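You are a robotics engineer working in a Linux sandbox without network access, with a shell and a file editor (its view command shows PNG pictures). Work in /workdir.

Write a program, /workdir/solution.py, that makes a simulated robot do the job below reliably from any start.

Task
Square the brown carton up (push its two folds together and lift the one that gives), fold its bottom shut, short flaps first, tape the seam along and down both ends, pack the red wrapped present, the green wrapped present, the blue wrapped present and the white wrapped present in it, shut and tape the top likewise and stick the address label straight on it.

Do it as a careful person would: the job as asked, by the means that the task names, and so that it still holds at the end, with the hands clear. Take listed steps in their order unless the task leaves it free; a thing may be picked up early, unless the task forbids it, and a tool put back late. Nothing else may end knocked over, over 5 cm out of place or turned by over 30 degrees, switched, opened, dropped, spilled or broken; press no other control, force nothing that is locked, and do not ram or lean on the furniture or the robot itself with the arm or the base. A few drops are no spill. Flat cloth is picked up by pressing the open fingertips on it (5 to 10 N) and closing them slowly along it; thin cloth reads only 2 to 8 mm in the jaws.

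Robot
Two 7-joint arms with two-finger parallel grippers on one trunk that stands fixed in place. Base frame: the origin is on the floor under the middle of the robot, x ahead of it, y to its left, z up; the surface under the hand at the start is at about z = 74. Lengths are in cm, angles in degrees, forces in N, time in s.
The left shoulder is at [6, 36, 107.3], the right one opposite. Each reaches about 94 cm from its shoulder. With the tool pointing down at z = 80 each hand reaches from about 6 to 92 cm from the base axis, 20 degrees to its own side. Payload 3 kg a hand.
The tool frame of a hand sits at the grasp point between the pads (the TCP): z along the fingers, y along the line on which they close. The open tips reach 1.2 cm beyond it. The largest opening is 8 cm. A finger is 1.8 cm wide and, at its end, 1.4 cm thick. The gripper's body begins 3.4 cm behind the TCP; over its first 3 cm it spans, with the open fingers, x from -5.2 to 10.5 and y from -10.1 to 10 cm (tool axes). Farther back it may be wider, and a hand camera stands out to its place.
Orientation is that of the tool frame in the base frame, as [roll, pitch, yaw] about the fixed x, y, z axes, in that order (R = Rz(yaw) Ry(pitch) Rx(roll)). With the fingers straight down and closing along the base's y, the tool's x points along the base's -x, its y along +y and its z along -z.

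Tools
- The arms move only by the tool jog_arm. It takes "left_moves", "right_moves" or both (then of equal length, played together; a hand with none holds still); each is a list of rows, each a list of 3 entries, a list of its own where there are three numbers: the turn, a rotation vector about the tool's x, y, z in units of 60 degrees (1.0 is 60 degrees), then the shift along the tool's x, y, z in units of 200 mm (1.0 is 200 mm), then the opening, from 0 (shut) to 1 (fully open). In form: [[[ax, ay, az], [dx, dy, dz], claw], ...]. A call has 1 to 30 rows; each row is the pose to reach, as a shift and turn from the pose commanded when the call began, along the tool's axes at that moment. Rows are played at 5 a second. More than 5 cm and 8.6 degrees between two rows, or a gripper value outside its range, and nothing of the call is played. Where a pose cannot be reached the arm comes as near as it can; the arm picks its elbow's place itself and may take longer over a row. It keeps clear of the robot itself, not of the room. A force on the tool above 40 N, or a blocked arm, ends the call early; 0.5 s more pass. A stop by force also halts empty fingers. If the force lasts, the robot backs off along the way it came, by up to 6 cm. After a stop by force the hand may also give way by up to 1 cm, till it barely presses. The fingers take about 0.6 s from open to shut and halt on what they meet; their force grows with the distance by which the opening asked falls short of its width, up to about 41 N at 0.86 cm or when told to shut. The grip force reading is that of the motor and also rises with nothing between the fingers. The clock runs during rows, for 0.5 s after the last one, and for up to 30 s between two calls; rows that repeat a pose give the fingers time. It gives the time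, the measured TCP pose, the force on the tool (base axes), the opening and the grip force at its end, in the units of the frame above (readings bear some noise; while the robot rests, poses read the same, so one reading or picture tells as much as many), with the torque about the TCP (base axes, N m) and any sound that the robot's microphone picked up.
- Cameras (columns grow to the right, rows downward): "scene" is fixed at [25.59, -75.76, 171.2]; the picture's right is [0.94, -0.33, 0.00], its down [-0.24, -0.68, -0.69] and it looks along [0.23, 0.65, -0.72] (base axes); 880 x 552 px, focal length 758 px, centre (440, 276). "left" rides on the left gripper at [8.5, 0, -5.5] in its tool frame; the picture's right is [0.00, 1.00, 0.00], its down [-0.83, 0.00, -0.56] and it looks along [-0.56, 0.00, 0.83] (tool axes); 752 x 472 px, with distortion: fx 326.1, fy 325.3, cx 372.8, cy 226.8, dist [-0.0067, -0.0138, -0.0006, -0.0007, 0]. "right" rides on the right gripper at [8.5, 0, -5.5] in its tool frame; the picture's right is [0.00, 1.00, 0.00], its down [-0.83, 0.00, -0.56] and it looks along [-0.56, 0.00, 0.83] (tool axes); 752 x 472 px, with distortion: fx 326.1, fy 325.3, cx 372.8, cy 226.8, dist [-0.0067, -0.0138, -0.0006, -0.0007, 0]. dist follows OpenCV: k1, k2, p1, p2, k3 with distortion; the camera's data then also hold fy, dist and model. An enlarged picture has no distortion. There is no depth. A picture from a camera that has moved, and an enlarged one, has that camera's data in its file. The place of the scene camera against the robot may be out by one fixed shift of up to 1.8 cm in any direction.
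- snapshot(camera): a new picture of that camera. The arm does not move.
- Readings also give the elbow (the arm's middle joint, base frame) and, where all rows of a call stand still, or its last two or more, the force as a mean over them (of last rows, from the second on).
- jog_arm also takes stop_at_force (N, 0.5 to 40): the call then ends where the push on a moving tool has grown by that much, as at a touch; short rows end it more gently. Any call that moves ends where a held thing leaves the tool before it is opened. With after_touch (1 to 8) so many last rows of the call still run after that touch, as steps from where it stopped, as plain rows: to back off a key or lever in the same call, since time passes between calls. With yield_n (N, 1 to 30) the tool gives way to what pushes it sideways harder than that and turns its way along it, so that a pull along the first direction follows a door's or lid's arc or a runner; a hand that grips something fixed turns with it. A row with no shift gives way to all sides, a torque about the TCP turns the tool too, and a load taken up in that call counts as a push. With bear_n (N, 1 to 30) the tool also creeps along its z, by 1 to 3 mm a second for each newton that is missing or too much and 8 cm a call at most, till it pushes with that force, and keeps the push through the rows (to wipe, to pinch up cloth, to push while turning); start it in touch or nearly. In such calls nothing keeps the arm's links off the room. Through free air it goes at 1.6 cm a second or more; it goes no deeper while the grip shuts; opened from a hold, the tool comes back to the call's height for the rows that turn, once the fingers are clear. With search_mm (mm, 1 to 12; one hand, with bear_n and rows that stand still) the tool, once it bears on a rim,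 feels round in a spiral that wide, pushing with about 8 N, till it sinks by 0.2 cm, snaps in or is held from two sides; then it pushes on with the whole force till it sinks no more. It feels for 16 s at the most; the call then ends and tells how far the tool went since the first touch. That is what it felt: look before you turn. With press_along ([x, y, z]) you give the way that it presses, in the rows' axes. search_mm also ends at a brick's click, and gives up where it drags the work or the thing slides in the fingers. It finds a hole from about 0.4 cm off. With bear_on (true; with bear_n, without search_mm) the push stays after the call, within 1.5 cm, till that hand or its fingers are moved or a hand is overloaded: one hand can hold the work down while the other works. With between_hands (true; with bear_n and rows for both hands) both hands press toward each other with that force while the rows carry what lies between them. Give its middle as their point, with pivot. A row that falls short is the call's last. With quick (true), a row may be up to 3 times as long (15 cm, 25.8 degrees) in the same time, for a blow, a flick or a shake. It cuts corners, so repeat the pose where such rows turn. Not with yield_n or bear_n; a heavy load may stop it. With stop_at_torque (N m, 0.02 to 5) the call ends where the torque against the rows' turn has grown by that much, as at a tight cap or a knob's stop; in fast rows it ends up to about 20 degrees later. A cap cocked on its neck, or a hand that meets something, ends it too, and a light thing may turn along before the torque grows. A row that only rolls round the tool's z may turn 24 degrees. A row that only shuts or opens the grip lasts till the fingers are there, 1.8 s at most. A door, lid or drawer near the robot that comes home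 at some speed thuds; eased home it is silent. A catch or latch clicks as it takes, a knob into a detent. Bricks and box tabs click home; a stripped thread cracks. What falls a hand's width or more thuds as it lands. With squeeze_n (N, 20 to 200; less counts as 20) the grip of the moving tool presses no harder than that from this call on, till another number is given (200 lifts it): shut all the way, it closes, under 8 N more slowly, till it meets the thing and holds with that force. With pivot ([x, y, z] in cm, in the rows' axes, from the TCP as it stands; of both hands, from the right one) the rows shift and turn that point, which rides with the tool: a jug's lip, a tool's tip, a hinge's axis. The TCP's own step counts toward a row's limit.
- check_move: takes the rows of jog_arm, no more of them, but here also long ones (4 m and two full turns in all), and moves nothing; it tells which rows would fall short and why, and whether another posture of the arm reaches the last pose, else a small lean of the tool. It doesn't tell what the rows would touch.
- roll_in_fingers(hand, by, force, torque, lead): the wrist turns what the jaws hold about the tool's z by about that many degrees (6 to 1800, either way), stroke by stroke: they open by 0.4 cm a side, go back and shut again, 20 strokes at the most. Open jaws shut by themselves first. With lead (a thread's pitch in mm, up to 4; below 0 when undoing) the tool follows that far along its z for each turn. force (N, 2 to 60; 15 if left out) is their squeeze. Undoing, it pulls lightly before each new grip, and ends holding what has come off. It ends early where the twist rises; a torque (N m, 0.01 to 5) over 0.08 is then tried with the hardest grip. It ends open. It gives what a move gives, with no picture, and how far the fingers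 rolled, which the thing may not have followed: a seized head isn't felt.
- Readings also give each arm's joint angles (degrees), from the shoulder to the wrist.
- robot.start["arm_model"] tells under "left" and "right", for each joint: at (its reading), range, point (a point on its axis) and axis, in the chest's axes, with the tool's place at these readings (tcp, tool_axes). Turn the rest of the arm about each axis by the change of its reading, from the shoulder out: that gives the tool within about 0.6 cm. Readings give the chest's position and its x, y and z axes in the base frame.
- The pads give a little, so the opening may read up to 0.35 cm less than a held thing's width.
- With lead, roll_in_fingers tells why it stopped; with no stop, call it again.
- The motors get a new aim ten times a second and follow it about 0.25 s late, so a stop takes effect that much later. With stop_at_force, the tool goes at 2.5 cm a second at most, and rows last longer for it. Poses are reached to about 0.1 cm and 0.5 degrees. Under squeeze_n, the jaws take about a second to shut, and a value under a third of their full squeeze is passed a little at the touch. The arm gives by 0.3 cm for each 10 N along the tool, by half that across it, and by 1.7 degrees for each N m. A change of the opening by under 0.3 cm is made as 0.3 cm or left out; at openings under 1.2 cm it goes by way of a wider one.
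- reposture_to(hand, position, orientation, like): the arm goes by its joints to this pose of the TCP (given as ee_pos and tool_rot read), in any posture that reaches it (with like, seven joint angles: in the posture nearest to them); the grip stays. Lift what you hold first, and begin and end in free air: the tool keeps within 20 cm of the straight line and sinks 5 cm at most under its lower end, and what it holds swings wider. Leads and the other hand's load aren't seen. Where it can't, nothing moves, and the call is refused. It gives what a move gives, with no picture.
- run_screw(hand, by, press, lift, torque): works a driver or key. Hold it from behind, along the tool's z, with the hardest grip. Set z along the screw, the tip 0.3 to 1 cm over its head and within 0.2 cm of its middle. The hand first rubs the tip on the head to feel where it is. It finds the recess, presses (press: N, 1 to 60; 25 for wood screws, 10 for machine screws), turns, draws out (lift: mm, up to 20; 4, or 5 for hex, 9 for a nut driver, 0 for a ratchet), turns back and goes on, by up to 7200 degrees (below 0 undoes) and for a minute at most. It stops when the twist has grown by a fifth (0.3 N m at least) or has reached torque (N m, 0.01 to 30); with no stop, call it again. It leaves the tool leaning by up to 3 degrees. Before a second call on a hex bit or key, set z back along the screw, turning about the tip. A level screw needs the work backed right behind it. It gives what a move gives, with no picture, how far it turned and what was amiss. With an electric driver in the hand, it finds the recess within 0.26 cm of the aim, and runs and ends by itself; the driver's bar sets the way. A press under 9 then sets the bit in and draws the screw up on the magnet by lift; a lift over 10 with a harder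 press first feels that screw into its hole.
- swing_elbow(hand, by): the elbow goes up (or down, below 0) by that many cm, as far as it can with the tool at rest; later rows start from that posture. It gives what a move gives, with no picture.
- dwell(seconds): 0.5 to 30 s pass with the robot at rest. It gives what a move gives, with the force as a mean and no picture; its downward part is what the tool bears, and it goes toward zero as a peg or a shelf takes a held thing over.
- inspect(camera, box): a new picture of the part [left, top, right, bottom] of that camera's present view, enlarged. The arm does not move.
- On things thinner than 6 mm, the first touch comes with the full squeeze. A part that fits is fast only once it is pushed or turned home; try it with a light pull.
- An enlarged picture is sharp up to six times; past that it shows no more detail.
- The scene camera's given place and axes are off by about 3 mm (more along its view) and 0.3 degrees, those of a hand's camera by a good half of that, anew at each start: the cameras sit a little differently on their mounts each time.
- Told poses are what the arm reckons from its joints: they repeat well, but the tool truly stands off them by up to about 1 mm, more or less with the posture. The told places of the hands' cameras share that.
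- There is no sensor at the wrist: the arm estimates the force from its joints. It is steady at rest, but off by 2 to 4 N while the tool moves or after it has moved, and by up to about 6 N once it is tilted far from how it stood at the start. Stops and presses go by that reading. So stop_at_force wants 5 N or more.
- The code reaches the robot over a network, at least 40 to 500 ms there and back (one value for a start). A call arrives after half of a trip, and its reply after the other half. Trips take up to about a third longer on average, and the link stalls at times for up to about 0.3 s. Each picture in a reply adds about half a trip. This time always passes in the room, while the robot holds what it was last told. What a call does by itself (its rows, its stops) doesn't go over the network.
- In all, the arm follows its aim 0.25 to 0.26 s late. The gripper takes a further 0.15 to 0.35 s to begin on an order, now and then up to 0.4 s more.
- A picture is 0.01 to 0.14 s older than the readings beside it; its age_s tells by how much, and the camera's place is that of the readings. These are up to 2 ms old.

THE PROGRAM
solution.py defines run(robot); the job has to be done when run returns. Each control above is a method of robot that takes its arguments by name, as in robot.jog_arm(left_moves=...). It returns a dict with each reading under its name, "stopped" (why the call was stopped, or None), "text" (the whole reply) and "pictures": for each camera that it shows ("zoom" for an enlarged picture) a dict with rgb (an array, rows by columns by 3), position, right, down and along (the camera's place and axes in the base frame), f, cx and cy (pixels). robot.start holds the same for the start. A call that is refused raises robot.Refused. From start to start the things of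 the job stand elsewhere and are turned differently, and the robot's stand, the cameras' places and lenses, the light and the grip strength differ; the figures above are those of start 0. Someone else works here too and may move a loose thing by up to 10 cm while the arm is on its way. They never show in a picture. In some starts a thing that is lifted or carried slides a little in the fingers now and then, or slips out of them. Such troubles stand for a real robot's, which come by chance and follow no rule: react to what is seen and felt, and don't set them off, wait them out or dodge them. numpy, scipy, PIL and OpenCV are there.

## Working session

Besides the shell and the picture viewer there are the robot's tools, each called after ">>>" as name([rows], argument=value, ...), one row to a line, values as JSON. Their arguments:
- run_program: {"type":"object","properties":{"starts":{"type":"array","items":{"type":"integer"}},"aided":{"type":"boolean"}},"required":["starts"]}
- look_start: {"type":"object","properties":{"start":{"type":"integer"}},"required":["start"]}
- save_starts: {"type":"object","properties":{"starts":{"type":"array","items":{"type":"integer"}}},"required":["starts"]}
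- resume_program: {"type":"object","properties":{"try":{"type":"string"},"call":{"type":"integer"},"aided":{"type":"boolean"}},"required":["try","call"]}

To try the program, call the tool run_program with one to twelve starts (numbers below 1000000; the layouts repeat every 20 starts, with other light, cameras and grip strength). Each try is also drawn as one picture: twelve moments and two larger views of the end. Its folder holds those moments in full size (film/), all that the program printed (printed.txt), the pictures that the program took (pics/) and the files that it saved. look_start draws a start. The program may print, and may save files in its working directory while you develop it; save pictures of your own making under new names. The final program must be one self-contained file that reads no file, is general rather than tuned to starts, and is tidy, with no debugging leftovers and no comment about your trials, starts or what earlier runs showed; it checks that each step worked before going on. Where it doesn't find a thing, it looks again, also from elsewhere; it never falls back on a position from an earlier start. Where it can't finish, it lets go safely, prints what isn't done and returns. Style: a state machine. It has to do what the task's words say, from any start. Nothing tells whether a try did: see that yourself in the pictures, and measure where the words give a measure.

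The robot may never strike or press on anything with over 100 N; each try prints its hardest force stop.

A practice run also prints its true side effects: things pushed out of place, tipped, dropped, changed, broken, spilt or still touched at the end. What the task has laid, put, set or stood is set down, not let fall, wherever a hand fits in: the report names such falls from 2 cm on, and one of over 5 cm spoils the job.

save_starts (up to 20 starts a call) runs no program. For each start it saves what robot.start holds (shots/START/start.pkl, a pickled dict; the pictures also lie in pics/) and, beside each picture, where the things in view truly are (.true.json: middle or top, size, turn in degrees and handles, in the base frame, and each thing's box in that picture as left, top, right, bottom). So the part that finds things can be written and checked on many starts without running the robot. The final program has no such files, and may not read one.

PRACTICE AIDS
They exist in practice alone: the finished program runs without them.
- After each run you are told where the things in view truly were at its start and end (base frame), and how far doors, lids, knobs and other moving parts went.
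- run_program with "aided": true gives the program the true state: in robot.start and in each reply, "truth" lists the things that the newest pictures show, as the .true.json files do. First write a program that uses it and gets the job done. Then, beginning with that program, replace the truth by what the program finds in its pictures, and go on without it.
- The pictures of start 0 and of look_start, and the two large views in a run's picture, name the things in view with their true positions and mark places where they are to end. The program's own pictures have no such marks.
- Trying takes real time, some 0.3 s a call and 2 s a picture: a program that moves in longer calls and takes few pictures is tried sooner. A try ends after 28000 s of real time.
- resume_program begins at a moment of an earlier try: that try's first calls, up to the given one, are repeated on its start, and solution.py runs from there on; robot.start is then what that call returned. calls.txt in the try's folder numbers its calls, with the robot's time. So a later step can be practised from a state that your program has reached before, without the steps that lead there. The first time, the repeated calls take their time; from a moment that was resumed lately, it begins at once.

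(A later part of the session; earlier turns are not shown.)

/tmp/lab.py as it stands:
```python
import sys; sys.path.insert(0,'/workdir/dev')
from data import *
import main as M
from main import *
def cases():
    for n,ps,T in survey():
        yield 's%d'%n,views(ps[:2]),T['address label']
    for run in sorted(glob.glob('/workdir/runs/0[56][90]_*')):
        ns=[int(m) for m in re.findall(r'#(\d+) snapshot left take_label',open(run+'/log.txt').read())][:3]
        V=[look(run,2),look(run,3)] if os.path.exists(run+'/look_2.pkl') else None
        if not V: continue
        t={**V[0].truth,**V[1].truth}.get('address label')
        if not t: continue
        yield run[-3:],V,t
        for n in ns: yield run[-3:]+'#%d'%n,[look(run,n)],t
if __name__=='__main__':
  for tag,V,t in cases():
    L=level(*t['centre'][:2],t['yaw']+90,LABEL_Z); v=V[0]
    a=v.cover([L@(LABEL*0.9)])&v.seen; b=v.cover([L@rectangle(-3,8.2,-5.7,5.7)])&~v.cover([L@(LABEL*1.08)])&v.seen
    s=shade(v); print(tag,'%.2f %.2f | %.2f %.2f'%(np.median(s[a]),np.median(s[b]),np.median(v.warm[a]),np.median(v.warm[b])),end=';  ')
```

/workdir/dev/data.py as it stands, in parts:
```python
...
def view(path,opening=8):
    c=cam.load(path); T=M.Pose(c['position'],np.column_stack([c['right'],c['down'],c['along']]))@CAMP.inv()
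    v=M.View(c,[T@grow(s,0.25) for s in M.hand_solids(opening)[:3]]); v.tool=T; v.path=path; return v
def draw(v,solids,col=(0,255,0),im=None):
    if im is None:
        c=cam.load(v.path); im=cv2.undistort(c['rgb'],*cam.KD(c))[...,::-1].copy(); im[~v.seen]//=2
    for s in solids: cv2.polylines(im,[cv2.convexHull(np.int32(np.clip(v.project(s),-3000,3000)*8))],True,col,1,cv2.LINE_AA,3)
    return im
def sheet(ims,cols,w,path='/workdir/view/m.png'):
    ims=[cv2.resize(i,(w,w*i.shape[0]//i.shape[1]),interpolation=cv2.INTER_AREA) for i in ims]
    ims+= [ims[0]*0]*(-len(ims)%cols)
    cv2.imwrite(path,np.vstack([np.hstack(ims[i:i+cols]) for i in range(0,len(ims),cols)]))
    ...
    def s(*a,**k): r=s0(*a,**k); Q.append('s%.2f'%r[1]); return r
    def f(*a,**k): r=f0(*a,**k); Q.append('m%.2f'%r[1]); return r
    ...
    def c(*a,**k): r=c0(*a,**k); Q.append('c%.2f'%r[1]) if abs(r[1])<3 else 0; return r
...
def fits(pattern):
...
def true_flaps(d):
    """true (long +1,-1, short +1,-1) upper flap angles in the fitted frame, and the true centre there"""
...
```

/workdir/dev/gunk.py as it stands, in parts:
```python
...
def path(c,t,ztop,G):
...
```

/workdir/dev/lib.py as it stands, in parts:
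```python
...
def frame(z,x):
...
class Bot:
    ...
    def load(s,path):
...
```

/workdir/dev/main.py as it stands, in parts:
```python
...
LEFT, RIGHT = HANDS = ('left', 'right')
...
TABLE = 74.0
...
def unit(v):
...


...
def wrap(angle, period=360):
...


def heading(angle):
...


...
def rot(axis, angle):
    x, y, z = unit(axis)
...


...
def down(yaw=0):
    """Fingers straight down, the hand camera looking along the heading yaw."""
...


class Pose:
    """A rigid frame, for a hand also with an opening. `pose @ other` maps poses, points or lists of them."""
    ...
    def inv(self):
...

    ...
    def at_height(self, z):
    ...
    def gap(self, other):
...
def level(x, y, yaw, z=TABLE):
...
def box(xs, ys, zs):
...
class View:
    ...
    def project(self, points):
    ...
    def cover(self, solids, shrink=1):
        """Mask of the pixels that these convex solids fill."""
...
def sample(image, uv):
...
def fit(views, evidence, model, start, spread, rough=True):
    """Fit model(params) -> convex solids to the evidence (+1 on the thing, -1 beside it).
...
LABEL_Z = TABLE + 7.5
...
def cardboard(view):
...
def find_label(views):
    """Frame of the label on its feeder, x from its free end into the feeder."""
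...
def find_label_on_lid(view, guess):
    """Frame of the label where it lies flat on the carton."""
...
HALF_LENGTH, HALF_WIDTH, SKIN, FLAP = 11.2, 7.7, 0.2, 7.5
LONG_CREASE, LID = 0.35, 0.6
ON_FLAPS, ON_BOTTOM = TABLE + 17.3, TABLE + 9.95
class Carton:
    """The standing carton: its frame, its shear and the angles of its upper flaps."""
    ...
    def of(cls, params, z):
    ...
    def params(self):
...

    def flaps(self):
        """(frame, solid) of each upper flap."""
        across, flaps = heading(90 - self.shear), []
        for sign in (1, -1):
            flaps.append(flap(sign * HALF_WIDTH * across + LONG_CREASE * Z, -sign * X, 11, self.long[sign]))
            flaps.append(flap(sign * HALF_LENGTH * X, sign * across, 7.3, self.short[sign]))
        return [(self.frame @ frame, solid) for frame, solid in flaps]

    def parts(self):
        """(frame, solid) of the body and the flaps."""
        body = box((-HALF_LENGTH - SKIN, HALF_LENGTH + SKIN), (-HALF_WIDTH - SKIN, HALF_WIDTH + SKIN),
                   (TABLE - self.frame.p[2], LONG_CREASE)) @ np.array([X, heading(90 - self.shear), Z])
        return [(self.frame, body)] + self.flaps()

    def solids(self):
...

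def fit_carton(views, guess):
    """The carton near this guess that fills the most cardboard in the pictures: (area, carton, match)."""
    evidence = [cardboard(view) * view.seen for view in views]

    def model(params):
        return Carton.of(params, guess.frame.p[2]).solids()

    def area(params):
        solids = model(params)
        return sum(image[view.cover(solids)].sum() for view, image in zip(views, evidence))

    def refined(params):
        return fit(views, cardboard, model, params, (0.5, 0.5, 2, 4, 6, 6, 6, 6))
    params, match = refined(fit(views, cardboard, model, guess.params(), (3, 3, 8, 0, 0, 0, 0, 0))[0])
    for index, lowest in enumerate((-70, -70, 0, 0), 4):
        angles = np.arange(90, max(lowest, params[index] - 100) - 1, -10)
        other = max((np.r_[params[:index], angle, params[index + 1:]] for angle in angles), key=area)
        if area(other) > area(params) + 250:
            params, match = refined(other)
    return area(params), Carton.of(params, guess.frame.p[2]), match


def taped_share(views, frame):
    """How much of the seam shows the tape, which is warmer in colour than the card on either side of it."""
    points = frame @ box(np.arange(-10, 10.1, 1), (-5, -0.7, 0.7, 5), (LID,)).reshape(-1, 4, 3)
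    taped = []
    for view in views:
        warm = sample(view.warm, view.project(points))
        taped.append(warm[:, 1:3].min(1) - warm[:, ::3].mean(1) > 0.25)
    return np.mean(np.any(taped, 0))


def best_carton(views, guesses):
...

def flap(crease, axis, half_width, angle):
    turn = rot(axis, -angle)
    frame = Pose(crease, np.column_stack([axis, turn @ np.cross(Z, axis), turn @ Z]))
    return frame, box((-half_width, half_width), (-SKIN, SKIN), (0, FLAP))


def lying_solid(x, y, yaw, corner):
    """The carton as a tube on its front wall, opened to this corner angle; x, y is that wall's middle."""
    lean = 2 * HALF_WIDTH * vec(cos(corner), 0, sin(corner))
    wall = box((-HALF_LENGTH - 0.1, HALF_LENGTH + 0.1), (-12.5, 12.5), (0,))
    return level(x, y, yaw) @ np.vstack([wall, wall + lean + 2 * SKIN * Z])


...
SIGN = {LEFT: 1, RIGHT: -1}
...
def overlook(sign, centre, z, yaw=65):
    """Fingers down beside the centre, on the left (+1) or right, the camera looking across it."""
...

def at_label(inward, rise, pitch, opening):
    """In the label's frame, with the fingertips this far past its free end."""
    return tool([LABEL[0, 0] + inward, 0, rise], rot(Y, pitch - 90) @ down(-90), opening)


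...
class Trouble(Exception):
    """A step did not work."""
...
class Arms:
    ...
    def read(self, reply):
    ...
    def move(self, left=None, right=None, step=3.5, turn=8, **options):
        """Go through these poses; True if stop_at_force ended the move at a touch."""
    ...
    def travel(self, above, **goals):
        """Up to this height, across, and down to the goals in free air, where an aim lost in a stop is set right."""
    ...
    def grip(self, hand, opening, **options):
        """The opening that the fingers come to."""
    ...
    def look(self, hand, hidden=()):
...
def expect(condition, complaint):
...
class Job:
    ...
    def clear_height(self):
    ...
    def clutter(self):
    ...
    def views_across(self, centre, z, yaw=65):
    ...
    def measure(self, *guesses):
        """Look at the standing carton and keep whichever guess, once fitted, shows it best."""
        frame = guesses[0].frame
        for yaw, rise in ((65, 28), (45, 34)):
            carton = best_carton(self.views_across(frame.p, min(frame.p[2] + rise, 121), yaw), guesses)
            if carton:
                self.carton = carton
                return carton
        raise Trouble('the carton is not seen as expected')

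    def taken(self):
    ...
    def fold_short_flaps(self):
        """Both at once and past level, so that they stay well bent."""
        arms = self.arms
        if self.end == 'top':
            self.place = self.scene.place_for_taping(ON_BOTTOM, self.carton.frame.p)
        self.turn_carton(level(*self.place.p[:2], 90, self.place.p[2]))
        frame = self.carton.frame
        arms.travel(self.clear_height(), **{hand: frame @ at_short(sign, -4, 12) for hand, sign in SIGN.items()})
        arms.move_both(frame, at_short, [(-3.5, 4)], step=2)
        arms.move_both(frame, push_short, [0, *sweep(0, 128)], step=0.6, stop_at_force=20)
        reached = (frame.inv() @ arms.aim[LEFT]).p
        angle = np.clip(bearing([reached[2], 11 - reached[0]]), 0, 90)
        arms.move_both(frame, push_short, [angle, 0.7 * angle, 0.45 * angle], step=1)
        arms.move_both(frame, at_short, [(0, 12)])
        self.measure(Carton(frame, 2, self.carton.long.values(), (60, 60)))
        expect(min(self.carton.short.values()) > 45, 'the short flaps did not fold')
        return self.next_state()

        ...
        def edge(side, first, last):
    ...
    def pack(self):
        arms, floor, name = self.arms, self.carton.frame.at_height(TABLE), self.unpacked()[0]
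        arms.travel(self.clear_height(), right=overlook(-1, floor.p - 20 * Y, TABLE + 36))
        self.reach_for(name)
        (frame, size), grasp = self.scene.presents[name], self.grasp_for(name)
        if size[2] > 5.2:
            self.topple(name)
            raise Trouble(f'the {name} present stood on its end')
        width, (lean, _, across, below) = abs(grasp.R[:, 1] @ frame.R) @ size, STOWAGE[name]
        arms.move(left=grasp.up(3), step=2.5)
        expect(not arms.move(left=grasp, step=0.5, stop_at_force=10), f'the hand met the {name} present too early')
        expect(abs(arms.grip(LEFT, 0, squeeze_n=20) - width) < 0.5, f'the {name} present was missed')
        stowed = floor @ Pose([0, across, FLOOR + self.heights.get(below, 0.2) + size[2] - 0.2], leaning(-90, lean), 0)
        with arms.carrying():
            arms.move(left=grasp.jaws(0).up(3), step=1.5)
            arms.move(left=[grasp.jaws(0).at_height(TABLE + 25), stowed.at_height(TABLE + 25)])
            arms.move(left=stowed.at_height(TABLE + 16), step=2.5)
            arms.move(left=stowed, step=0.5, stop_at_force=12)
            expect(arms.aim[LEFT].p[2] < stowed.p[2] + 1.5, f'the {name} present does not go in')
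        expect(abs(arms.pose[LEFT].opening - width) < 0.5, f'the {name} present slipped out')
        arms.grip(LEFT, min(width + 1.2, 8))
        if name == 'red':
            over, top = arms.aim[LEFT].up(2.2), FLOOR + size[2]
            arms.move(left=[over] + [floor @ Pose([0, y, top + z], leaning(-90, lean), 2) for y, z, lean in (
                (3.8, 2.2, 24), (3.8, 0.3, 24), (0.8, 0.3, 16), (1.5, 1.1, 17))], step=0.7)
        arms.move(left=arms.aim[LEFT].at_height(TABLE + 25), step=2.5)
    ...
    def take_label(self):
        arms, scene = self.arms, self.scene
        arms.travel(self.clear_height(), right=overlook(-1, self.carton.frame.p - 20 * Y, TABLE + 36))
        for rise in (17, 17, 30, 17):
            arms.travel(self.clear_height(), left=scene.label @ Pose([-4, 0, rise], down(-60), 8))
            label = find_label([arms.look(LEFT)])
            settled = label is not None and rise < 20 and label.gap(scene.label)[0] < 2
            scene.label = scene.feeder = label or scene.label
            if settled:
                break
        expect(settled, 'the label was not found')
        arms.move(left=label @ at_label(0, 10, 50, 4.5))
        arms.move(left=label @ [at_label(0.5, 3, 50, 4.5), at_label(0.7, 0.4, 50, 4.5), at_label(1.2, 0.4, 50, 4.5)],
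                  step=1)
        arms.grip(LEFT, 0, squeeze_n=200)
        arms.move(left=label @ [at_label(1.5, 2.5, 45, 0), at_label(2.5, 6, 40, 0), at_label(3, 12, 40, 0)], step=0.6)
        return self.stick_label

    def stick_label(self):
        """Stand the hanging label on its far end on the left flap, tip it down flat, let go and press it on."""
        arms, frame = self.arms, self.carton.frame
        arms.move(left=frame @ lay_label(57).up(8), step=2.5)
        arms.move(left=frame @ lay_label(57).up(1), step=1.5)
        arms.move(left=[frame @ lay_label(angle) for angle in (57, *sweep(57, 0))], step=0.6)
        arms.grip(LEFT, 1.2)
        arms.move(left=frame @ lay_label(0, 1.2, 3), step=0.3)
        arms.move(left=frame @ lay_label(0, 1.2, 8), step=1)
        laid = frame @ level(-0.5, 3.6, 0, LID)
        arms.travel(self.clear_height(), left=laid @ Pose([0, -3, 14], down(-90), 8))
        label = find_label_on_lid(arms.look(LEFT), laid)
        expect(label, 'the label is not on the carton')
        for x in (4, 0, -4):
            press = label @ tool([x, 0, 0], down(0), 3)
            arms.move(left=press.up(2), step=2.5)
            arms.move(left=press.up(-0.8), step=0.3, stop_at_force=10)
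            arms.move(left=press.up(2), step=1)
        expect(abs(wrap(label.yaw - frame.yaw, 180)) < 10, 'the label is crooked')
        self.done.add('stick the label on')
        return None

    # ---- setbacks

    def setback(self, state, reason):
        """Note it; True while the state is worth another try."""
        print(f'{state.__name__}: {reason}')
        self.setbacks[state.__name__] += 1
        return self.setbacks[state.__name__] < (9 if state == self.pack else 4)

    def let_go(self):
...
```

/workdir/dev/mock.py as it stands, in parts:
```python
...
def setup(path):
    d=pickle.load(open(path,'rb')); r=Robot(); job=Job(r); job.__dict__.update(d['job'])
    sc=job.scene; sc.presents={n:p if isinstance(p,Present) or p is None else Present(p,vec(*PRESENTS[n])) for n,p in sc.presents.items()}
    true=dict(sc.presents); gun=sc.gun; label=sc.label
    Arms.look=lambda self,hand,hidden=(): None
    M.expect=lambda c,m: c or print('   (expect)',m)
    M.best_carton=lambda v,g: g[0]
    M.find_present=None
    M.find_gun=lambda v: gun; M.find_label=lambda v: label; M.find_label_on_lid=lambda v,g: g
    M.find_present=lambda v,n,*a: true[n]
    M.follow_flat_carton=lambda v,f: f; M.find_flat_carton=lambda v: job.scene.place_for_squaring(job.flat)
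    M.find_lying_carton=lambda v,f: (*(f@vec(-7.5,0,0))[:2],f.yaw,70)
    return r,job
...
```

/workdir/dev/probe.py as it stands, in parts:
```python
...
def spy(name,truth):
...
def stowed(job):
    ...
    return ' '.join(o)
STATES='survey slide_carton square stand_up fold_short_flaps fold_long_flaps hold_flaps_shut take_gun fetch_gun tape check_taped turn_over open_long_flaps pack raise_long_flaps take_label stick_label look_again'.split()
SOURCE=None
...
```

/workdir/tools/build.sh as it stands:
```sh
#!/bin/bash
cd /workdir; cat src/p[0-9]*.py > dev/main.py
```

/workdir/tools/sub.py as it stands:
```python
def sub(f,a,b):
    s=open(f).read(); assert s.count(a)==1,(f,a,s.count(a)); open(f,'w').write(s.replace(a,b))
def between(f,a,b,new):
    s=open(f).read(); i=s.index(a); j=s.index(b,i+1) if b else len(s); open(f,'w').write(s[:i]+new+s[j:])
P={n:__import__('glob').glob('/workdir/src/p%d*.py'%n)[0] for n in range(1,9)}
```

View /workdir/view/m.png

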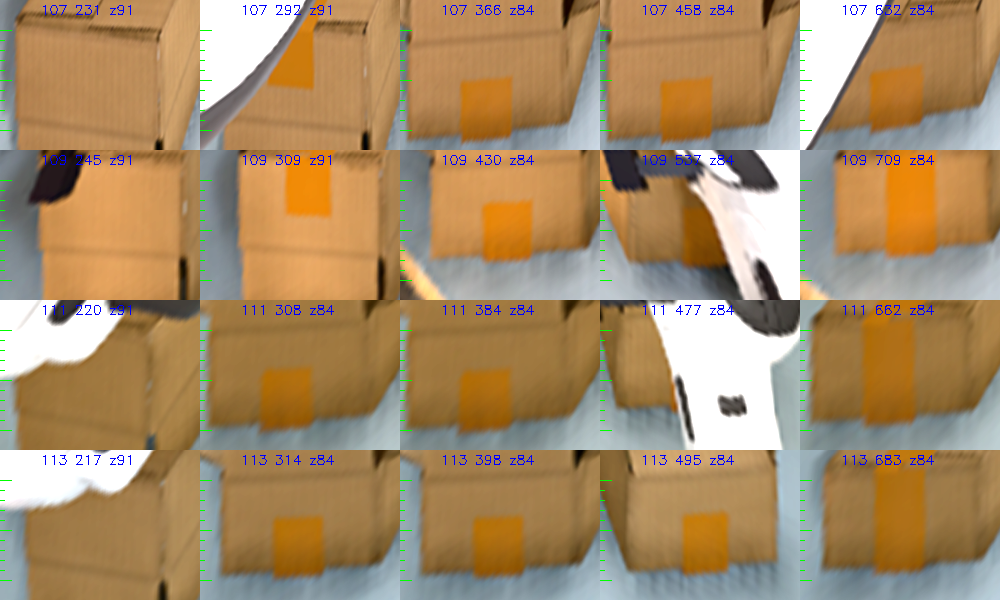

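```bash
cd /workdir/dev; cat > /tmp/flute.py <<'E'
import sys; sys.path.insert(0,'/workdir/dev')
from data import *
import main as M
from main import *
ANG=np.arange(-80,93,2.); part=int(sys.argv[1])
def flutes(view,frame,half):
    xs=np.linspace(-half+2.8,half-2.8,4)[:,None]+np.linspace(-2.3,2.3,47)
    uv=view.project(frame@np.stack([xs,0*xs,0*xs+FLAP],-1)); l=sample(view.light,uv); l=l-l.mean(1,keepdims=True)
    amp=[abs((l*np.hanning(47)*np.exp(2j*np.pi*f*xs)).mean(1))*4 for f in (1.3,0.85,1.75)]
    return np.array(amp)*(sample(view.seen,uv).mean(1)>0.3),unit(frame.inv()@view.position-FLAP*Z)[2]
res=[]
for i,d in enumerate([d for p in ('059_*','060_*') for d in fits(p)]):
    if i%2!=part: continue
    try: t,c=true_flaps(d)
    except KeyError: continue
    V=[look(d['run'],k) for k in d['looks']]; t=np.array(t)
    if None in V or np.hypot(*c[:2])>2 or np.isnan(t).any(): continue
    z=d['got'].frame.p[2]; p=d['got'].params(); p[4:]=t
    model=lambda p: Carton.of(p,z).solids()
    ev=[cardboard(v)*v.seen for v in V]
    A=np.zeros((4,len(ANG))); Es=np.zeros((4,len(ANG),len(V),3,4)); Ss=np.zeros((4,len(ANG),len(V)))
    for i,fi in enumerate((0,2,1,3)):
        base=[v.cover([s for k,s in enumerate(model(p)) if k!=fi+1]) for v in V]
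        for j,a in enumerate(ANG):
            q=p.copy(); q[4+i]=a; f,s=Carton.of(q,z).flaps()[fi]
            A[i,j]=sum(e[v.cover([f@s])&~b].sum() for v,e,b in zip(V,ev,base))
            for k,v in enumerate(V): Es[i,j,k],Ss[i,j,k]=flutes(v,f,s[-1,0])
    res.append(dict(tag=d['tag'],t=t,p=p,A=A,E=Es,S=Ss))
pickle.dump(res,open(f'/tmp/flute{part}.pkl','wb'))
E
(python3 /tmp/flute.py 0 & python3 /tmp/flute.py 1; wait)
cat > /tmp/flute2.py <<'E'
import pickle,numpy as np,sys
R=pickle.load(open('/tmp/flute0.pkl','rb'))+pickle.load(open('/tmp/flute1.pkl','rb')); ANG=np.arange(-80,93,2.)
def curve(r,i,sub):
    E=r['E'][i]; e=np.sort(E[:,:,0]-sub*E[:,:,1:].mean(2),-1)[...,1:3].mean(-1)
    return (e*(r['S'][i]>0.1)).sum(1)
from collections import defaultdict
for sub in (0,1):
  G=defaultdict(list)
  for r in R:
    for i in range(4):
        t=r['t'][i]
        if i>1 and max(r['t'][:2])>25: continue
        e=curve(r,i,sub); 
        if i>1: e[ANG<-12]=0
        k=('L' if i<2 else 'S',int(np.array([-64,0,45,60,90])[np.argmin(abs(np.array([-64,0,45,60,90])-t))]),'y90' if r['p'][2]>60 else 'y20')
        near=abs(ANG-t)<8; G[k].append((e[near].max(),e[abs(ANG-t)>14].max(),ANG[e.argmax()]-t))
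  for k in sorted(G):
    g=np.array(G[k]); print(sub,k,len(g),'true',np.percentile(g[:,0],[0,10,50]).round(2),'false',np.percentile(g[:,1],[50,90,100]).round(2),'bad',(abs(g[:,2])>9).sum(),'err',np.percentile(g[:,2],[10,50,90]).round())
E
python3 /tmp/flute2.py
```

```text
0 ('L', -64, 'y20') 92 true [0.03 0.04 0.06] false [0.07 0.11 0.14] bad 61 err [ -4.  84. 143.]
0 ('L', 0, 'y20') 80 true [0.14 0.2  0.29] false [0.08 0.1  0.12] bad 0 err [-1.  1.  2.]
0 ('L', 0, 'y90') 84 true [0.06 0.08 0.2 ] false [0.07 0.1  0.12] bad 6 err [-2.  0.  4.]
0 ('L', 45, 'y20') 43 true [0.11 0.13 0.19] false [0.05 0.09 0.26] bad 1 err [-2.  1.  3.]
0 ('L', 60, 'y20') 11 true [0.15 0.16 0.2 ] false [0.05 0.05 0.06] bad 0 err [1. 1. 3.]
0 ('L', 90, 'y20') 98 true [0.   0.   0.01] false [0.04 0.06 0.09] bad 92 err [-124.  -68.  -42.]
0 ('S', 0, 'y20') 128 true [0.04 0.06 0.16] false [0.05 0.13 0.2 ] bad 2 err [-2.  1.  5.]
0 ('S', 0, 'y90') 42 true [0.19 0.22 0.28] false [0.06 0.19 0.26] bad 0 err [-2.  1.  4.]
0 ('S', 45, 'y20') 5 true [0.08 0.09 0.11] false [0.03 0.07 0.07] bad 0 err [-1.  1.  5.]
0 ('S', 45, 'y90') 5 true [0.14 0.15 0.17] false [0.03 0.04 0.04] bad 0 err [-0.  1.  3.]
0 ('S', 60, 'y20') 39 true [0.05 0.05 0.16] false [0.04 0.07 0.11] bad 0 err [-1.  2.  4.]
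0 ('S', 60, 'y90') 37 true [0.05 0.06 0.12] false [0.03 0.05 0.07] bad 1 err [-0.  1.  4.]
1 ('L', -64, 'y20') 92 true [0.02 0.03 0.05] false [0.01 0.02 0.04] bad 0 err [-6. -3.  4.]
1 ('L', 0, 'y20') 80 true [0.11 0.17 0.25] false [0.01 0.02 0.04] bad 0 err [-1.  1.  2.]
1 ('L', 0, 'y90') 84 true [0.04 0.06 0.16] false [0.01 0.01 0.02] bad 0 err [-2.  0.  3.]
1 ('L', 45, 'y20') 43 true [0.01 0.09 0.14] false [0.01 0.02 0.22] bad 2 err [-2.  1.  3.]
1 ('L', 60, 'y20') 11 true [0.06 0.11 0.14] false [0.01 0.01 0.01] bad 0 err [1. 1. 3.]
1 ('L', 90, 'y20') 98 true [-0.  0.  0.] false [0.01 0.01 0.01] bad 72 err [-129.  -26.   -3.]
1 ('S', 0, 'y20') 128 true [0.02 0.04 0.14] false [0.01 0.03 0.06] bad 0 err [-1.  1.  5.]
1 ('S', 0, 'y90') 42 true [0.14 0.18 0.24] false [0.01 0.05 0.14] bad 0 err [-2.  1.  4.]
1 ('S', 45, 'y20') 5 true [0.06 0.06 0.08] false [0.01 0.01 0.01] bad 0 err [-1. -0.  4.]
1 ('S', 45, 'y90') 5 true [0.1  0.11 0.12] false [0.01 0.01 0.02] bad 0 err [-0.  1.  3.]
1 ('S', 60, 'y20') 39 true [0.01 0.02 0.1 ] false [0.01 0.02 0.05] bad 0 err [-1.  2.  5.]
1 ('S', 60, 'y90') 37 true [0.04 0.05 0.1 ] false [0.01 0.01 0.02] bad 0 err [-0.  1.  4.]
```

```bash
cd /workdir; cat > /tmp/ed.py <<'E'
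from sub import *
between(P[4],"    def flaps(self):","    def parts(self):",'''    def flap(self, index, angle):
        """(frame, solid) of an upper flap at this angle: the long ones at +y and -y, the short ones at +x and -x."""
        sign, across = (1, -1)[index % 2], heading(90 - self.shear)
        crease, axis, half_width = ((sign * HALF_WIDTH * across + LONG_CREASE * Z, -sign * X, 11) if index < 2
                                    else (sign * HALF_LENGTH * X, sign * across, 7.3))
        frame = Pose(crease, rot(axis, -angle) @ np.column_stack([axis, np.cross(Z, axis), Z]))
        return self.frame @ frame, box((-half_width, half_width), (-SKIN, SKIN), (0, FLAP))

''')
sub(P[4],"        return [(self.frame, body)] + self.flaps()","        return [(self.frame, body)] + [self.flap(*flap) for flap in enumerate(self.params()[4:])]")
between(P[4],"def fit_carton","def taped_share",'''def flutes(view, frame, solid):
    """How strongly the flutes of the card, which show only in a cut edge, show along this flap's free edge."""
    if unit(frame.inv() @ view.position - FLAP * Z)[2] < 0.1:
        return 0
    x = np.linspace(-1, 1, 4)[:, None] * (solid[-1, 0] - 2.8) + np.linspace(-2.3, 2.3, 47)
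    light = sample(view.light, view.project(frame @ (x[..., None] * X + FLAP * Z)))
    light = (light - light.mean(1, keepdims=True)) * np.hanning(47)
    finer, at, coarser = (abs(np.mean(light * np.exp(2j * np.pi * x * (FLUTES_PER_CM + detuning)), 1))
                          for detuning in (0.45, 0, -0.45))
    return np.median(4 * at - 2 * (finer + coarser))


def flap_angle(views, carton, index):
    """A flap hardly shows in the silhouette, so its free edge is sought; where none shows, the belief stands."""
    angles = np.arange(-80 if index < 2 else -12, 80, 1.5)
    scores = [sum(flutes(view, *carton.flap(index, angle)) for view in views) for angle in angles]
    return angles[np.argmax(scores)] if max(scores) > 0.02 else carton.params()[4 + index]


def fit_carton(views, guess):
    """The carton near this guess that fills the most cardboard in the pictures: (area, carton, match)."""
    def carton(params):
        return Carton.of(params, guess.frame.p[2])

    def fitted(params, spread):
        return fit(views, cardboard, lambda p: carton(p).solids(), params, spread)
    params, _ = fitted(guess.params(), (3, 3, 8, 0, 0, 0, 0, 0))
    for _ in range(3):
        outlined, match = fitted(params, (0.5, 0.5, 2, 4, 6, 6, 6, 6))
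        params = np.r_[outlined[:4], [flap_angle(views, carton(outlined), index) for index in range(4)]]
        if abs(params - outlined).max() < 8:
            break
    area = sum((cardboard(view) * view.seen)[view.cover(carton(params).solids())].sum() for view in views)
    return area, carton(params), match


''')
between(P[4],"def flap(crease, axis","def lying_solid","")
sub(P[4],"LONG_CREASE, LID = 0.35, 0.6","LONG_CREASE, LID, FLUTES_PER_CM = 0.35, 0.6, 1.3")
E
cd tools; python3 -c "import sys; sys.path.insert(0,'.'); exec(open('/tmp/ed.py').read())"; bash build.sh; cd ../dev; grep -n 'flaps()' main.py | head -3
(python3 /tmp/fit2.py 0 > /tmp/f0.txt 2>&1 & python3 /tmp/fit2.py 1 > /tmp/f1.txt 2>&1; wait); sort /tmp/f0.txt /tmp/f1.txt | sed 's/np.float64//g' | grep -v '^\[(' | cut -c1-220
```

```text
   wrong guess 059_100#115 1 47.0 [90. 47. 88. 88.] [85. 84. 90. 90.] m0.69
   wrong guess 059_100#94 0 47.0 [47. 90. 88. 88.] [88. 88. 90. 90.] m0.70
   wrong guess 059_101#120 0 47.0 [47. 90. 88. 88.] [90. 90. 90. 90.] m0.70
   wrong guess 059_101#163 0 47.0 [49. 91. 89. 88.] [90. 90. 90. 90.] m0.68
   wrong guess 059_101#167 1 47.0 [90. 49. 88. 88.] [90. 90. 90. 90.] m0.80
   wrong guess 059_101#209 0 47.0 [50. 90. 89. 90.] [90. 90. 90. 90.] m0.72
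   wrong guess 059_101#343 2 -28.0 [ 31.  42. -30.  88.] [29. 39. 88. 88.] m0.69
   wrong guess 059_102#117 0 47.0 [47. 90. 88. 88.] [90. 90. 90. 90.] m0.76
   wrong guess 059_102#75 1 47.0 [90. 47. 88. 88.] [88. 89. 90. 90.] m0.77
   wrong guess 059_103#125 1 47.0 [89. 47. 88. 86.] [90. 90. 90. 90.] m0.84
   wrong guess 059_103#73 1 90.0 [48. 54. 89. 26.] [46. 52. 89. 89.] m0.85
   wrong guess 059_103#77 1 47.0 [90. 47. 88. 88.] [89. 89. 90. 90.] m0.76
   wrong guess 059_106#110 1 47.0 [90. 47. 88. 88.] [84. 83. 90. 90.] m0.71
   wrong guess 059_106#56 1 47.0 [-8. 41. 56. 64.] [ 0. -4. 51. 64.] m0.30
   wrong guess 059_106#80 1 90.0 [46. -0. 56. 76.] [45. 52. 89. 89.] m0.58
   wrong guess 059_106#84 1 47.0 [48. 47. 88. 88.] [88. 88. 90. 90.] m0.64
   wrong guess 060_107#130 1 47.0 [92. 48. 90. 91.] [90. 90. 90. 90.] m0.79
   wrong guess 060_107#282 1 47.0 [90. 47. 88. 88.] [90. 89. 90. 90.] m0.69
   wrong guess 060_107#323 0 47.0 [49. 91. 88. 88.] [90. 90. 90. 90.] m0.79
   wrong guess 060_107#64 3 0.0 [ 2.  2. 60.  3.] [ 0. -0. 60. 62.] m0.79
   wrong guess 060_107#85 0 47.0 [49. 90. 88. 88.] [89. 89. 90. 90.] m0.68
   wrong guess 060_108#133 1 47.0 [90. 42. 89. 88.] [90. 90. 90. 90.] m0.75
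   wrong guess 060_108#286 0 47.0 [47. 90. 88. 88.] [90. 90. 90. 90.] m0.85
   wrong guess 060_108#327 1 47.0 [88. 47. 88. 88.] [90. 90. 90. 90.] m0.76
   wrong guess 060_108#339 0 47.0 [47. 91. 89. 88.] [90. 90. 90. 90.] m0.79
   wrong guess 060_108#351 0 47.0 [47. 91. 88. 88.] [90. 90. 90. 90.] m0.78
   wrong guess 060_108#88 0 47.0 [47. 90. 88. 88.] [90. 90. 90. 90.] m0.80
   wrong guess 060_109#139 0 47.0 [49. 90. 89. 89.] [90. 90. 90. 90.] m0.84
   wrong guess 060_109#273 2 0.0 [-6. -6. 60. 80.] [-8. -6. 61. 61.] m0.79
   wrong guess 060_109#294 0 47.0 [47. 90. 88. 88.] [90. 89. 90. 90.] m0.90
   wrong guess 060_109#335 1 47.0 [91. 48. 88. 88.] [90. 90. 90. 90.] m0.83
   wrong guess 060_109#76 0 47.0 [47. 90. 88. 88.] [90. 90. 90. 90.] m0.70
   wrong guess 060_109#85 1 47.0 [90. 47. 88. 88.] [89. 89. 90. 90.] m0.72
   wrong guess 060_109#94 1 47.0 [90. 48. 88. 88.] [89. 89. 90. 90.] m0.74
   wrong guess 060_110#54 3 0.0 [-0. -0. 62.  3.] [ 1. -0. 61. 62.] m0.77
   wrong guess 060_110#75 1 47.0 [90. 47. 88. 88.] [90. 90. 90. 90.] m0.81
   wrong guess 060_110#85 0 47.0 [49. 90. 88. 88.] [90. 89. 90. 90.] m0.67
   wrong guess 060_110#95 1 47.0 [90. 47. 88. 88.] [90. 90. 90. 90.] m0.82
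   wrong guess 060_111#120 0 47.0 [46. 90. 89. 88.] [90. 90. 90. 90.] m0.77
   wrong guess 060_111#275 1 47.0 [90. 47. 88. 88.] [89. 89. 90. 90.] m0.85
   wrong guess 060_111#316 1 47.0 [91. 47. 88. 88.] [90. 90. 90. 90.] m0.83
   wrong guess 060_111#76 0 47.0 [52. 90. 88. 88.] [90. 90. 90. 90.] m0.88
   wrong guess 060_112#132 1 47.0 [89. 47. 87. 89.] [90. 90. 90. 90.] m0.89
   wrong guess 060_112#287 0 47.0 [47. 90. 88. 88.] [90. 90. 90. 90.] m0.96
   wrong guess 060_112#328 0 47.0 [50. 90. 88. 88.] [90. 90. 90. 90.] m0.86
   wrong guess 060_112#59 1 47.0 [-4. 46. 66. 62.] [ 0.  0. 60. 62.] m0.35
   wrong guess 060_112#87 0 47.0 [47. 90. 88. 88.] [90. 90. 90. 90.] m0.88
   wrong guess 060_113#120 0 47.0 [50. 90. 89. 88.] [90. 90. 90. 90.] m0.83
   wrong guess 060_113#270 0 47.0 [47. 90. 88. 88.] [90. 90. 90. 90.] m0.69
   wrong guess 060_113#315 1 47.0 [ 91. -12.  88.  87.] [90. 90. 90. 90.] m0.72
   wrong guess 060_113#329 0 47.0 [48. 92. 88. 88.] [90. 90. 90. 90.] m0.81
   wrong guess 060_113#343 1 47.0 [91. 47. 88. 88.] [90. 90. 90. 90.] m0.81
   wrong guess 060_113#74 0 47.0 [47. 90. 88. 88.] [90. 89. 90. 90.] m0.68
   wrong guess 060_114#129 0 47.0 [49. 90. 88. 88.] [90. 90. 90. 90.] m0.84
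   wrong guess 060_114#280 1 47.0 [90. 47. 88. 88.] [89. 89. 90. 90.] m0.72
   wrong guess 060_114#322 0 47.0 [48. 91. 88. 88.] [90. 90. 90. 90.] m0.83
   wrong guess 060_114#84 1 47.0 [90. 47. 88. 88.] [89. 89. 90. 90.] m0.74
102 [[0.12, 0.09, 1.34, 1.2, 1.9, 1.5, 0.83], [0.39, 0.22, 3.67, 4.17, 4.89, 3.0, 0.92], [0.45, 0.71, 43.4, 6.8, 6.6, 8.3, 1.0]] [0.62462462 0.71588965 0.75857207]
102 [[0.13, 0.12, 1.45, 1.65, 1.93, 1.1, 0.84], [0.36, 0.29, 3.9, 4.2, 4.9, 3.0, 0.9], [0.46, 0.55, 43.9, 54.1, 28.6, 63.2, 0.99]] [0.42724458 0.69566463 0.74875691]
right guess 059_103#73 [48. 52. 90. 26.] [46. 52. 89. 89.] m0.85
right guess 059_106#80 [ 1. -2. 60. 64.] [45. 52. 89. 89.] m0.43
right guess 059_106#84 [44. 90. 88. 88.] [88. 88. 90. 90.] m0.68
right guess 060_111#76 [52. 90. 88. 88.] [90. 90. 90. 90.] m0.88
```

```bash
cd /workdir/dev; cat > /tmp/a.py <<'E'
import sys; sys.path.insert(0,'/workdir/dev')
from data import *
import main as M
from main import *
ims=[]
for run,n in (('059_start106',80),('059_start106',84),('060_start111',76)):
    d=pickle.load(open(f'/workdir/runs/{run}/fit_{n}.pkl','rb')); V=[look('/workdir/runs/'+run,k) for k in d['looks']]
    a,g,m=fit_carton(V,d['guesses'][0]); print(d['guesses'][0].params().round(),g.params().round(),d['got'].params().round(),m)
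    for i in (0,1):
        A=np.arange(-80,80,1.5); s=[sum(flutes(v,*d['got'].flap(i,a)) for v in V) for a in A]; print(i,A[np.argmax(s)],round(max(s),3))
    for v in V: ims.append(draw(v,g.solids())[20:330,160:600])
sheet(ims,2,560)
E
python3 /tmp/a.py
```

```text
[ 54. -14.  21.   2.  47.  47.  85.  85.] [ 55. -14.  19.  10.  46.  -2.  56.  76.] [ 56. -14.  20.   3.  47.  60.  88.  85.] 0.5846994535519126
0 49.0 0.201
1 -3.5 0.055
[ 56. -14.  20.   2.  90.  90.  90.  90.] [ 56. -14.  19.   1.  48.  90.  90.  90.] [ 56. -14.  19.   2.  90.  90.  90.  90.] 0.7578947368421053
0 44.5 0.033
1 -17.0 0.014
[ 55. -12.  20.   2.  90.  90.  90.  90.] [ 55. -11.  20.   2.  52.  90.  90.  90.] [ 55. -11.  20.   2.  90.  90.  90.  90.] 0.8823529411764706
0 52.0 0.022
1 -78.5 0.002
```

View /workdir/view/m.png

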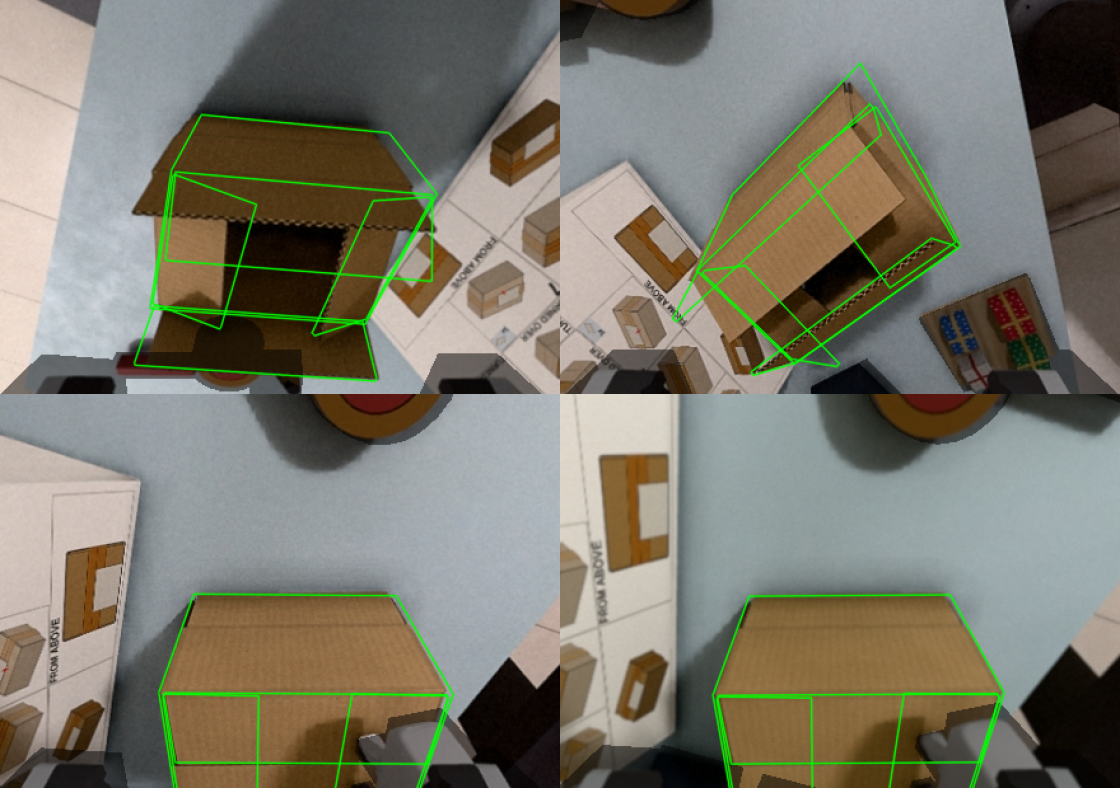

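```bash
cd /workdir; cat > /tmp/ed.py <<'E'
from sub import *
between(P[4],"def flap_angle","def fit_carton",'''def flap_angle(views, carton, index):
    """A flap hardly shows in the silhouette, so its free edge is sought; where none shows, the belief stands."""
    belief, angles = carton.params()[4 + index], np.arange(-80 if index < 2 else -12, 80, 1.5)
    if index >= 2 and min(carton.long.values()) > 26:
        return belief
    scores = [sum(flutes(view, *carton.flap(index, angle)) for view in views) for angle in angles]
    return angles[np.argmax(scores)] if max(scores) > (0.05 if belief > 75 else 0.02) else belief


''')
sub(P[8],'''            carton = best_carton(self.views_across(frame.p, min(frame.p[2] + rise, 121), yaw), guesses)
            if carton:
                self.carton = carton
                return carton
        raise Trouble('the carton is not seen as expected')
''','''            views = self.views_across(frame.p, min(frame.p[2] + rise, 121), yaw)
            carton = best_carton(views, guesses)
            if carton:
                self.carton = carton
                return views
        raise Trouble('the carton is not seen as expected')

    def stand_by(self):
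        """The right hand goes where it is out of the left one's way and has the carton in view."""
        self.arms.travel(self.clear_height(), right=overlook(-1, self.carton.frame.p - 16 * Y, TABLE + 38))

    def carton_stayed(self):
        """A glance from the right hand, since somebody may have moved the carton."""
        seen = best_carton([self.arms.look(RIGHT, self.clutter())], [self.carton])
        return bool(seen) and seen.frame.gap(self.carton.frame)[0] < 1.5
''')
sub(P[8],'''        frame = self.carton.frame
        self.measure(Carton(frame, 2, (90, 90), (90, 90)))
        expect(min(self.carton.long.values()) > 75, 'the tape does not hold the flaps')
''','''        views = self.measure(self.carton)
        expect(min(self.carton.long.values()) > 75, 'the tape does not hold the flaps')
        expect(taped_share(views, self.carton.frame) > 0.9, 'the tape does not cover the seam')
''')
sub(P[8],"        arms.travel(self.clear_height(), right=overlook(-1, floor.p - 20 * Y, TABLE + 36))\n","        self.stand_by()\n")
sub(P[8],"        arms.travel(self.clear_height(), right=overlook(-1, self.carton.frame.p - 20 * Y, TABLE + 36))\n","        self.stand_by()\n")
sub(P[8],'''            arms.move(left=stowed.at_height(TABLE + 16), step=2.5)
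''','''            expect(self.carton_stayed(), 'the carton has moved')
            arms.move(left=stowed.at_height(TABLE + 16), step=2.5)
''')
between(P[8],"        arms.move(left=label @ at_label(0, 10, 50, 4.5))","        return self.stick_label",'''        expect(self.carton_stayed(), 'the carton has moved')
        arms.move(left=label @ at_label(0, 10, 4.5))
        arms.move(left=label @ [at_label(0.6, 3, 4.5), at_label(0.9, 0.3, 4.5), at_label(1.4, 0.3, 4.5)], step=1)
        arms.grip(LEFT, 0, squeeze_n=200)
        arms.move(left=label @ [at_label(1.8, 2.5, 0), at_label(2.8, 6, 0), at_label(3, 13, 0)], step=0.6)
''')
sub(P[5],'''def at_label(inward, rise, pitch, opening):''','''def at_label(inward, rise, opening):''')
sub(P[5],"rot(Y, pitch - 90) @ down(-90), opening)","rot(Y, -32) @ down(-90), opening)")
between(P[8],"        expect(abs(wrap(label.yaw - frame.yaw, 180)) < 10","    # ---- setbacks",'''        arms.travel(self.clear_height(), left=watching)
        label = find_label_on_lid(arms.look(LEFT), label)
        expect(label and abs(wrap(label.yaw - frame.yaw, 180)) < 8, 'the label does not lie straight on the carton')
        self.done.add('stick the label on')
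        return self.park

    def park(self):
        self.arms.travel(self.clear_height(), **{hand: Pose([42, 12 + 16 * sign, 116], down(0), 8)
                                                 for hand, sign in SIGN.items()})

''')
sub(P[8],'''        laid = frame @ level(-0.5, 3.6, 0, LID)
        arms.travel(self.clear_height(), left=laid @ Pose([0, -3, 14], down(-90), 8))
''','''        laid = frame @ level(-0.5, 3.6, 0, LID)
        watching = laid @ Pose([0, -3, 14], down(-90), 8)
        arms.travel(self.clear_height(), left=watching)
''')
E
cd tools; python3 -c "import sys; sys.path.insert(0,'.'); exec(open('/tmp/ed.py').read())"; bash build.sh; cd ../dev; sed -i 's/stick_label look_again/stick_label park look_again/' probe.py; sed -i "s/    M.find_present=None/    M.taped_share=lambda *a: 1/" mock.py; python3 mock.py | tail -4
cat > /tmp/lab2.py <<'E'
exec(open('/tmp/lab.py').read().split("if __name__")[0])
spy(); o=[]
for tag,V,t in cases():
    r=find_label(V); L=level(*t['centre'][:2],t['yaw']+90,LABEL_Z); s=q(); o.append([float(s[2:6]),float(s[8:12]),*(r.gap(L) if r else (99,99))])
print(np.percentile(o,[0,50,100],axis=0).round(2))
E
python3 /tmp/lab2.py; grep -h find_label_on ../runs/060*/brief.txt
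```

```text
take_label 257 637
stick_label 263 654
park 280 692
{'pack the white present', 'pack the red present', 'fold the top', 'square the carton', 'pack the green present', 'tape the bottom', 'fold the bottom', 'stick the label on', 'pack the blue present', 'tape the top'} 281 695.5000000000001
[[6.3000e-01 4.9000e-01 5.0000e-02 0.0000e+00]
 [8.5000e-01 7.4000e-01 2.2000e-01 2.9000e-01]
 [9.2000e-01 8.3000e-01 4.9000e-01 1.7974e+02]]
 #338 find_label_on_lid  [53.8,-10.1,16.9] err[-0.1,-0.3,-0.1] z84.5 tilt0
 #350 find_label_on_lid  [53.0,-12.7,16.4] err[-0.1,0.1,-0.6] z84.5 tilt0
 #331 find_label_on_lid  [49.4,-9.7,22.9] err[-0.3,0.0,-0.1] z84.5 tilt0
 #343 find_label_on_lid  [46.6,-4.1,29.7] err[0.2,0.1,-0.3] z84.5 tilt0
 #337 find_label_on_lid  [53.2,-8.3,18.3] err[-0.0,-0.1,-0.7] z84.5 tilt0
```

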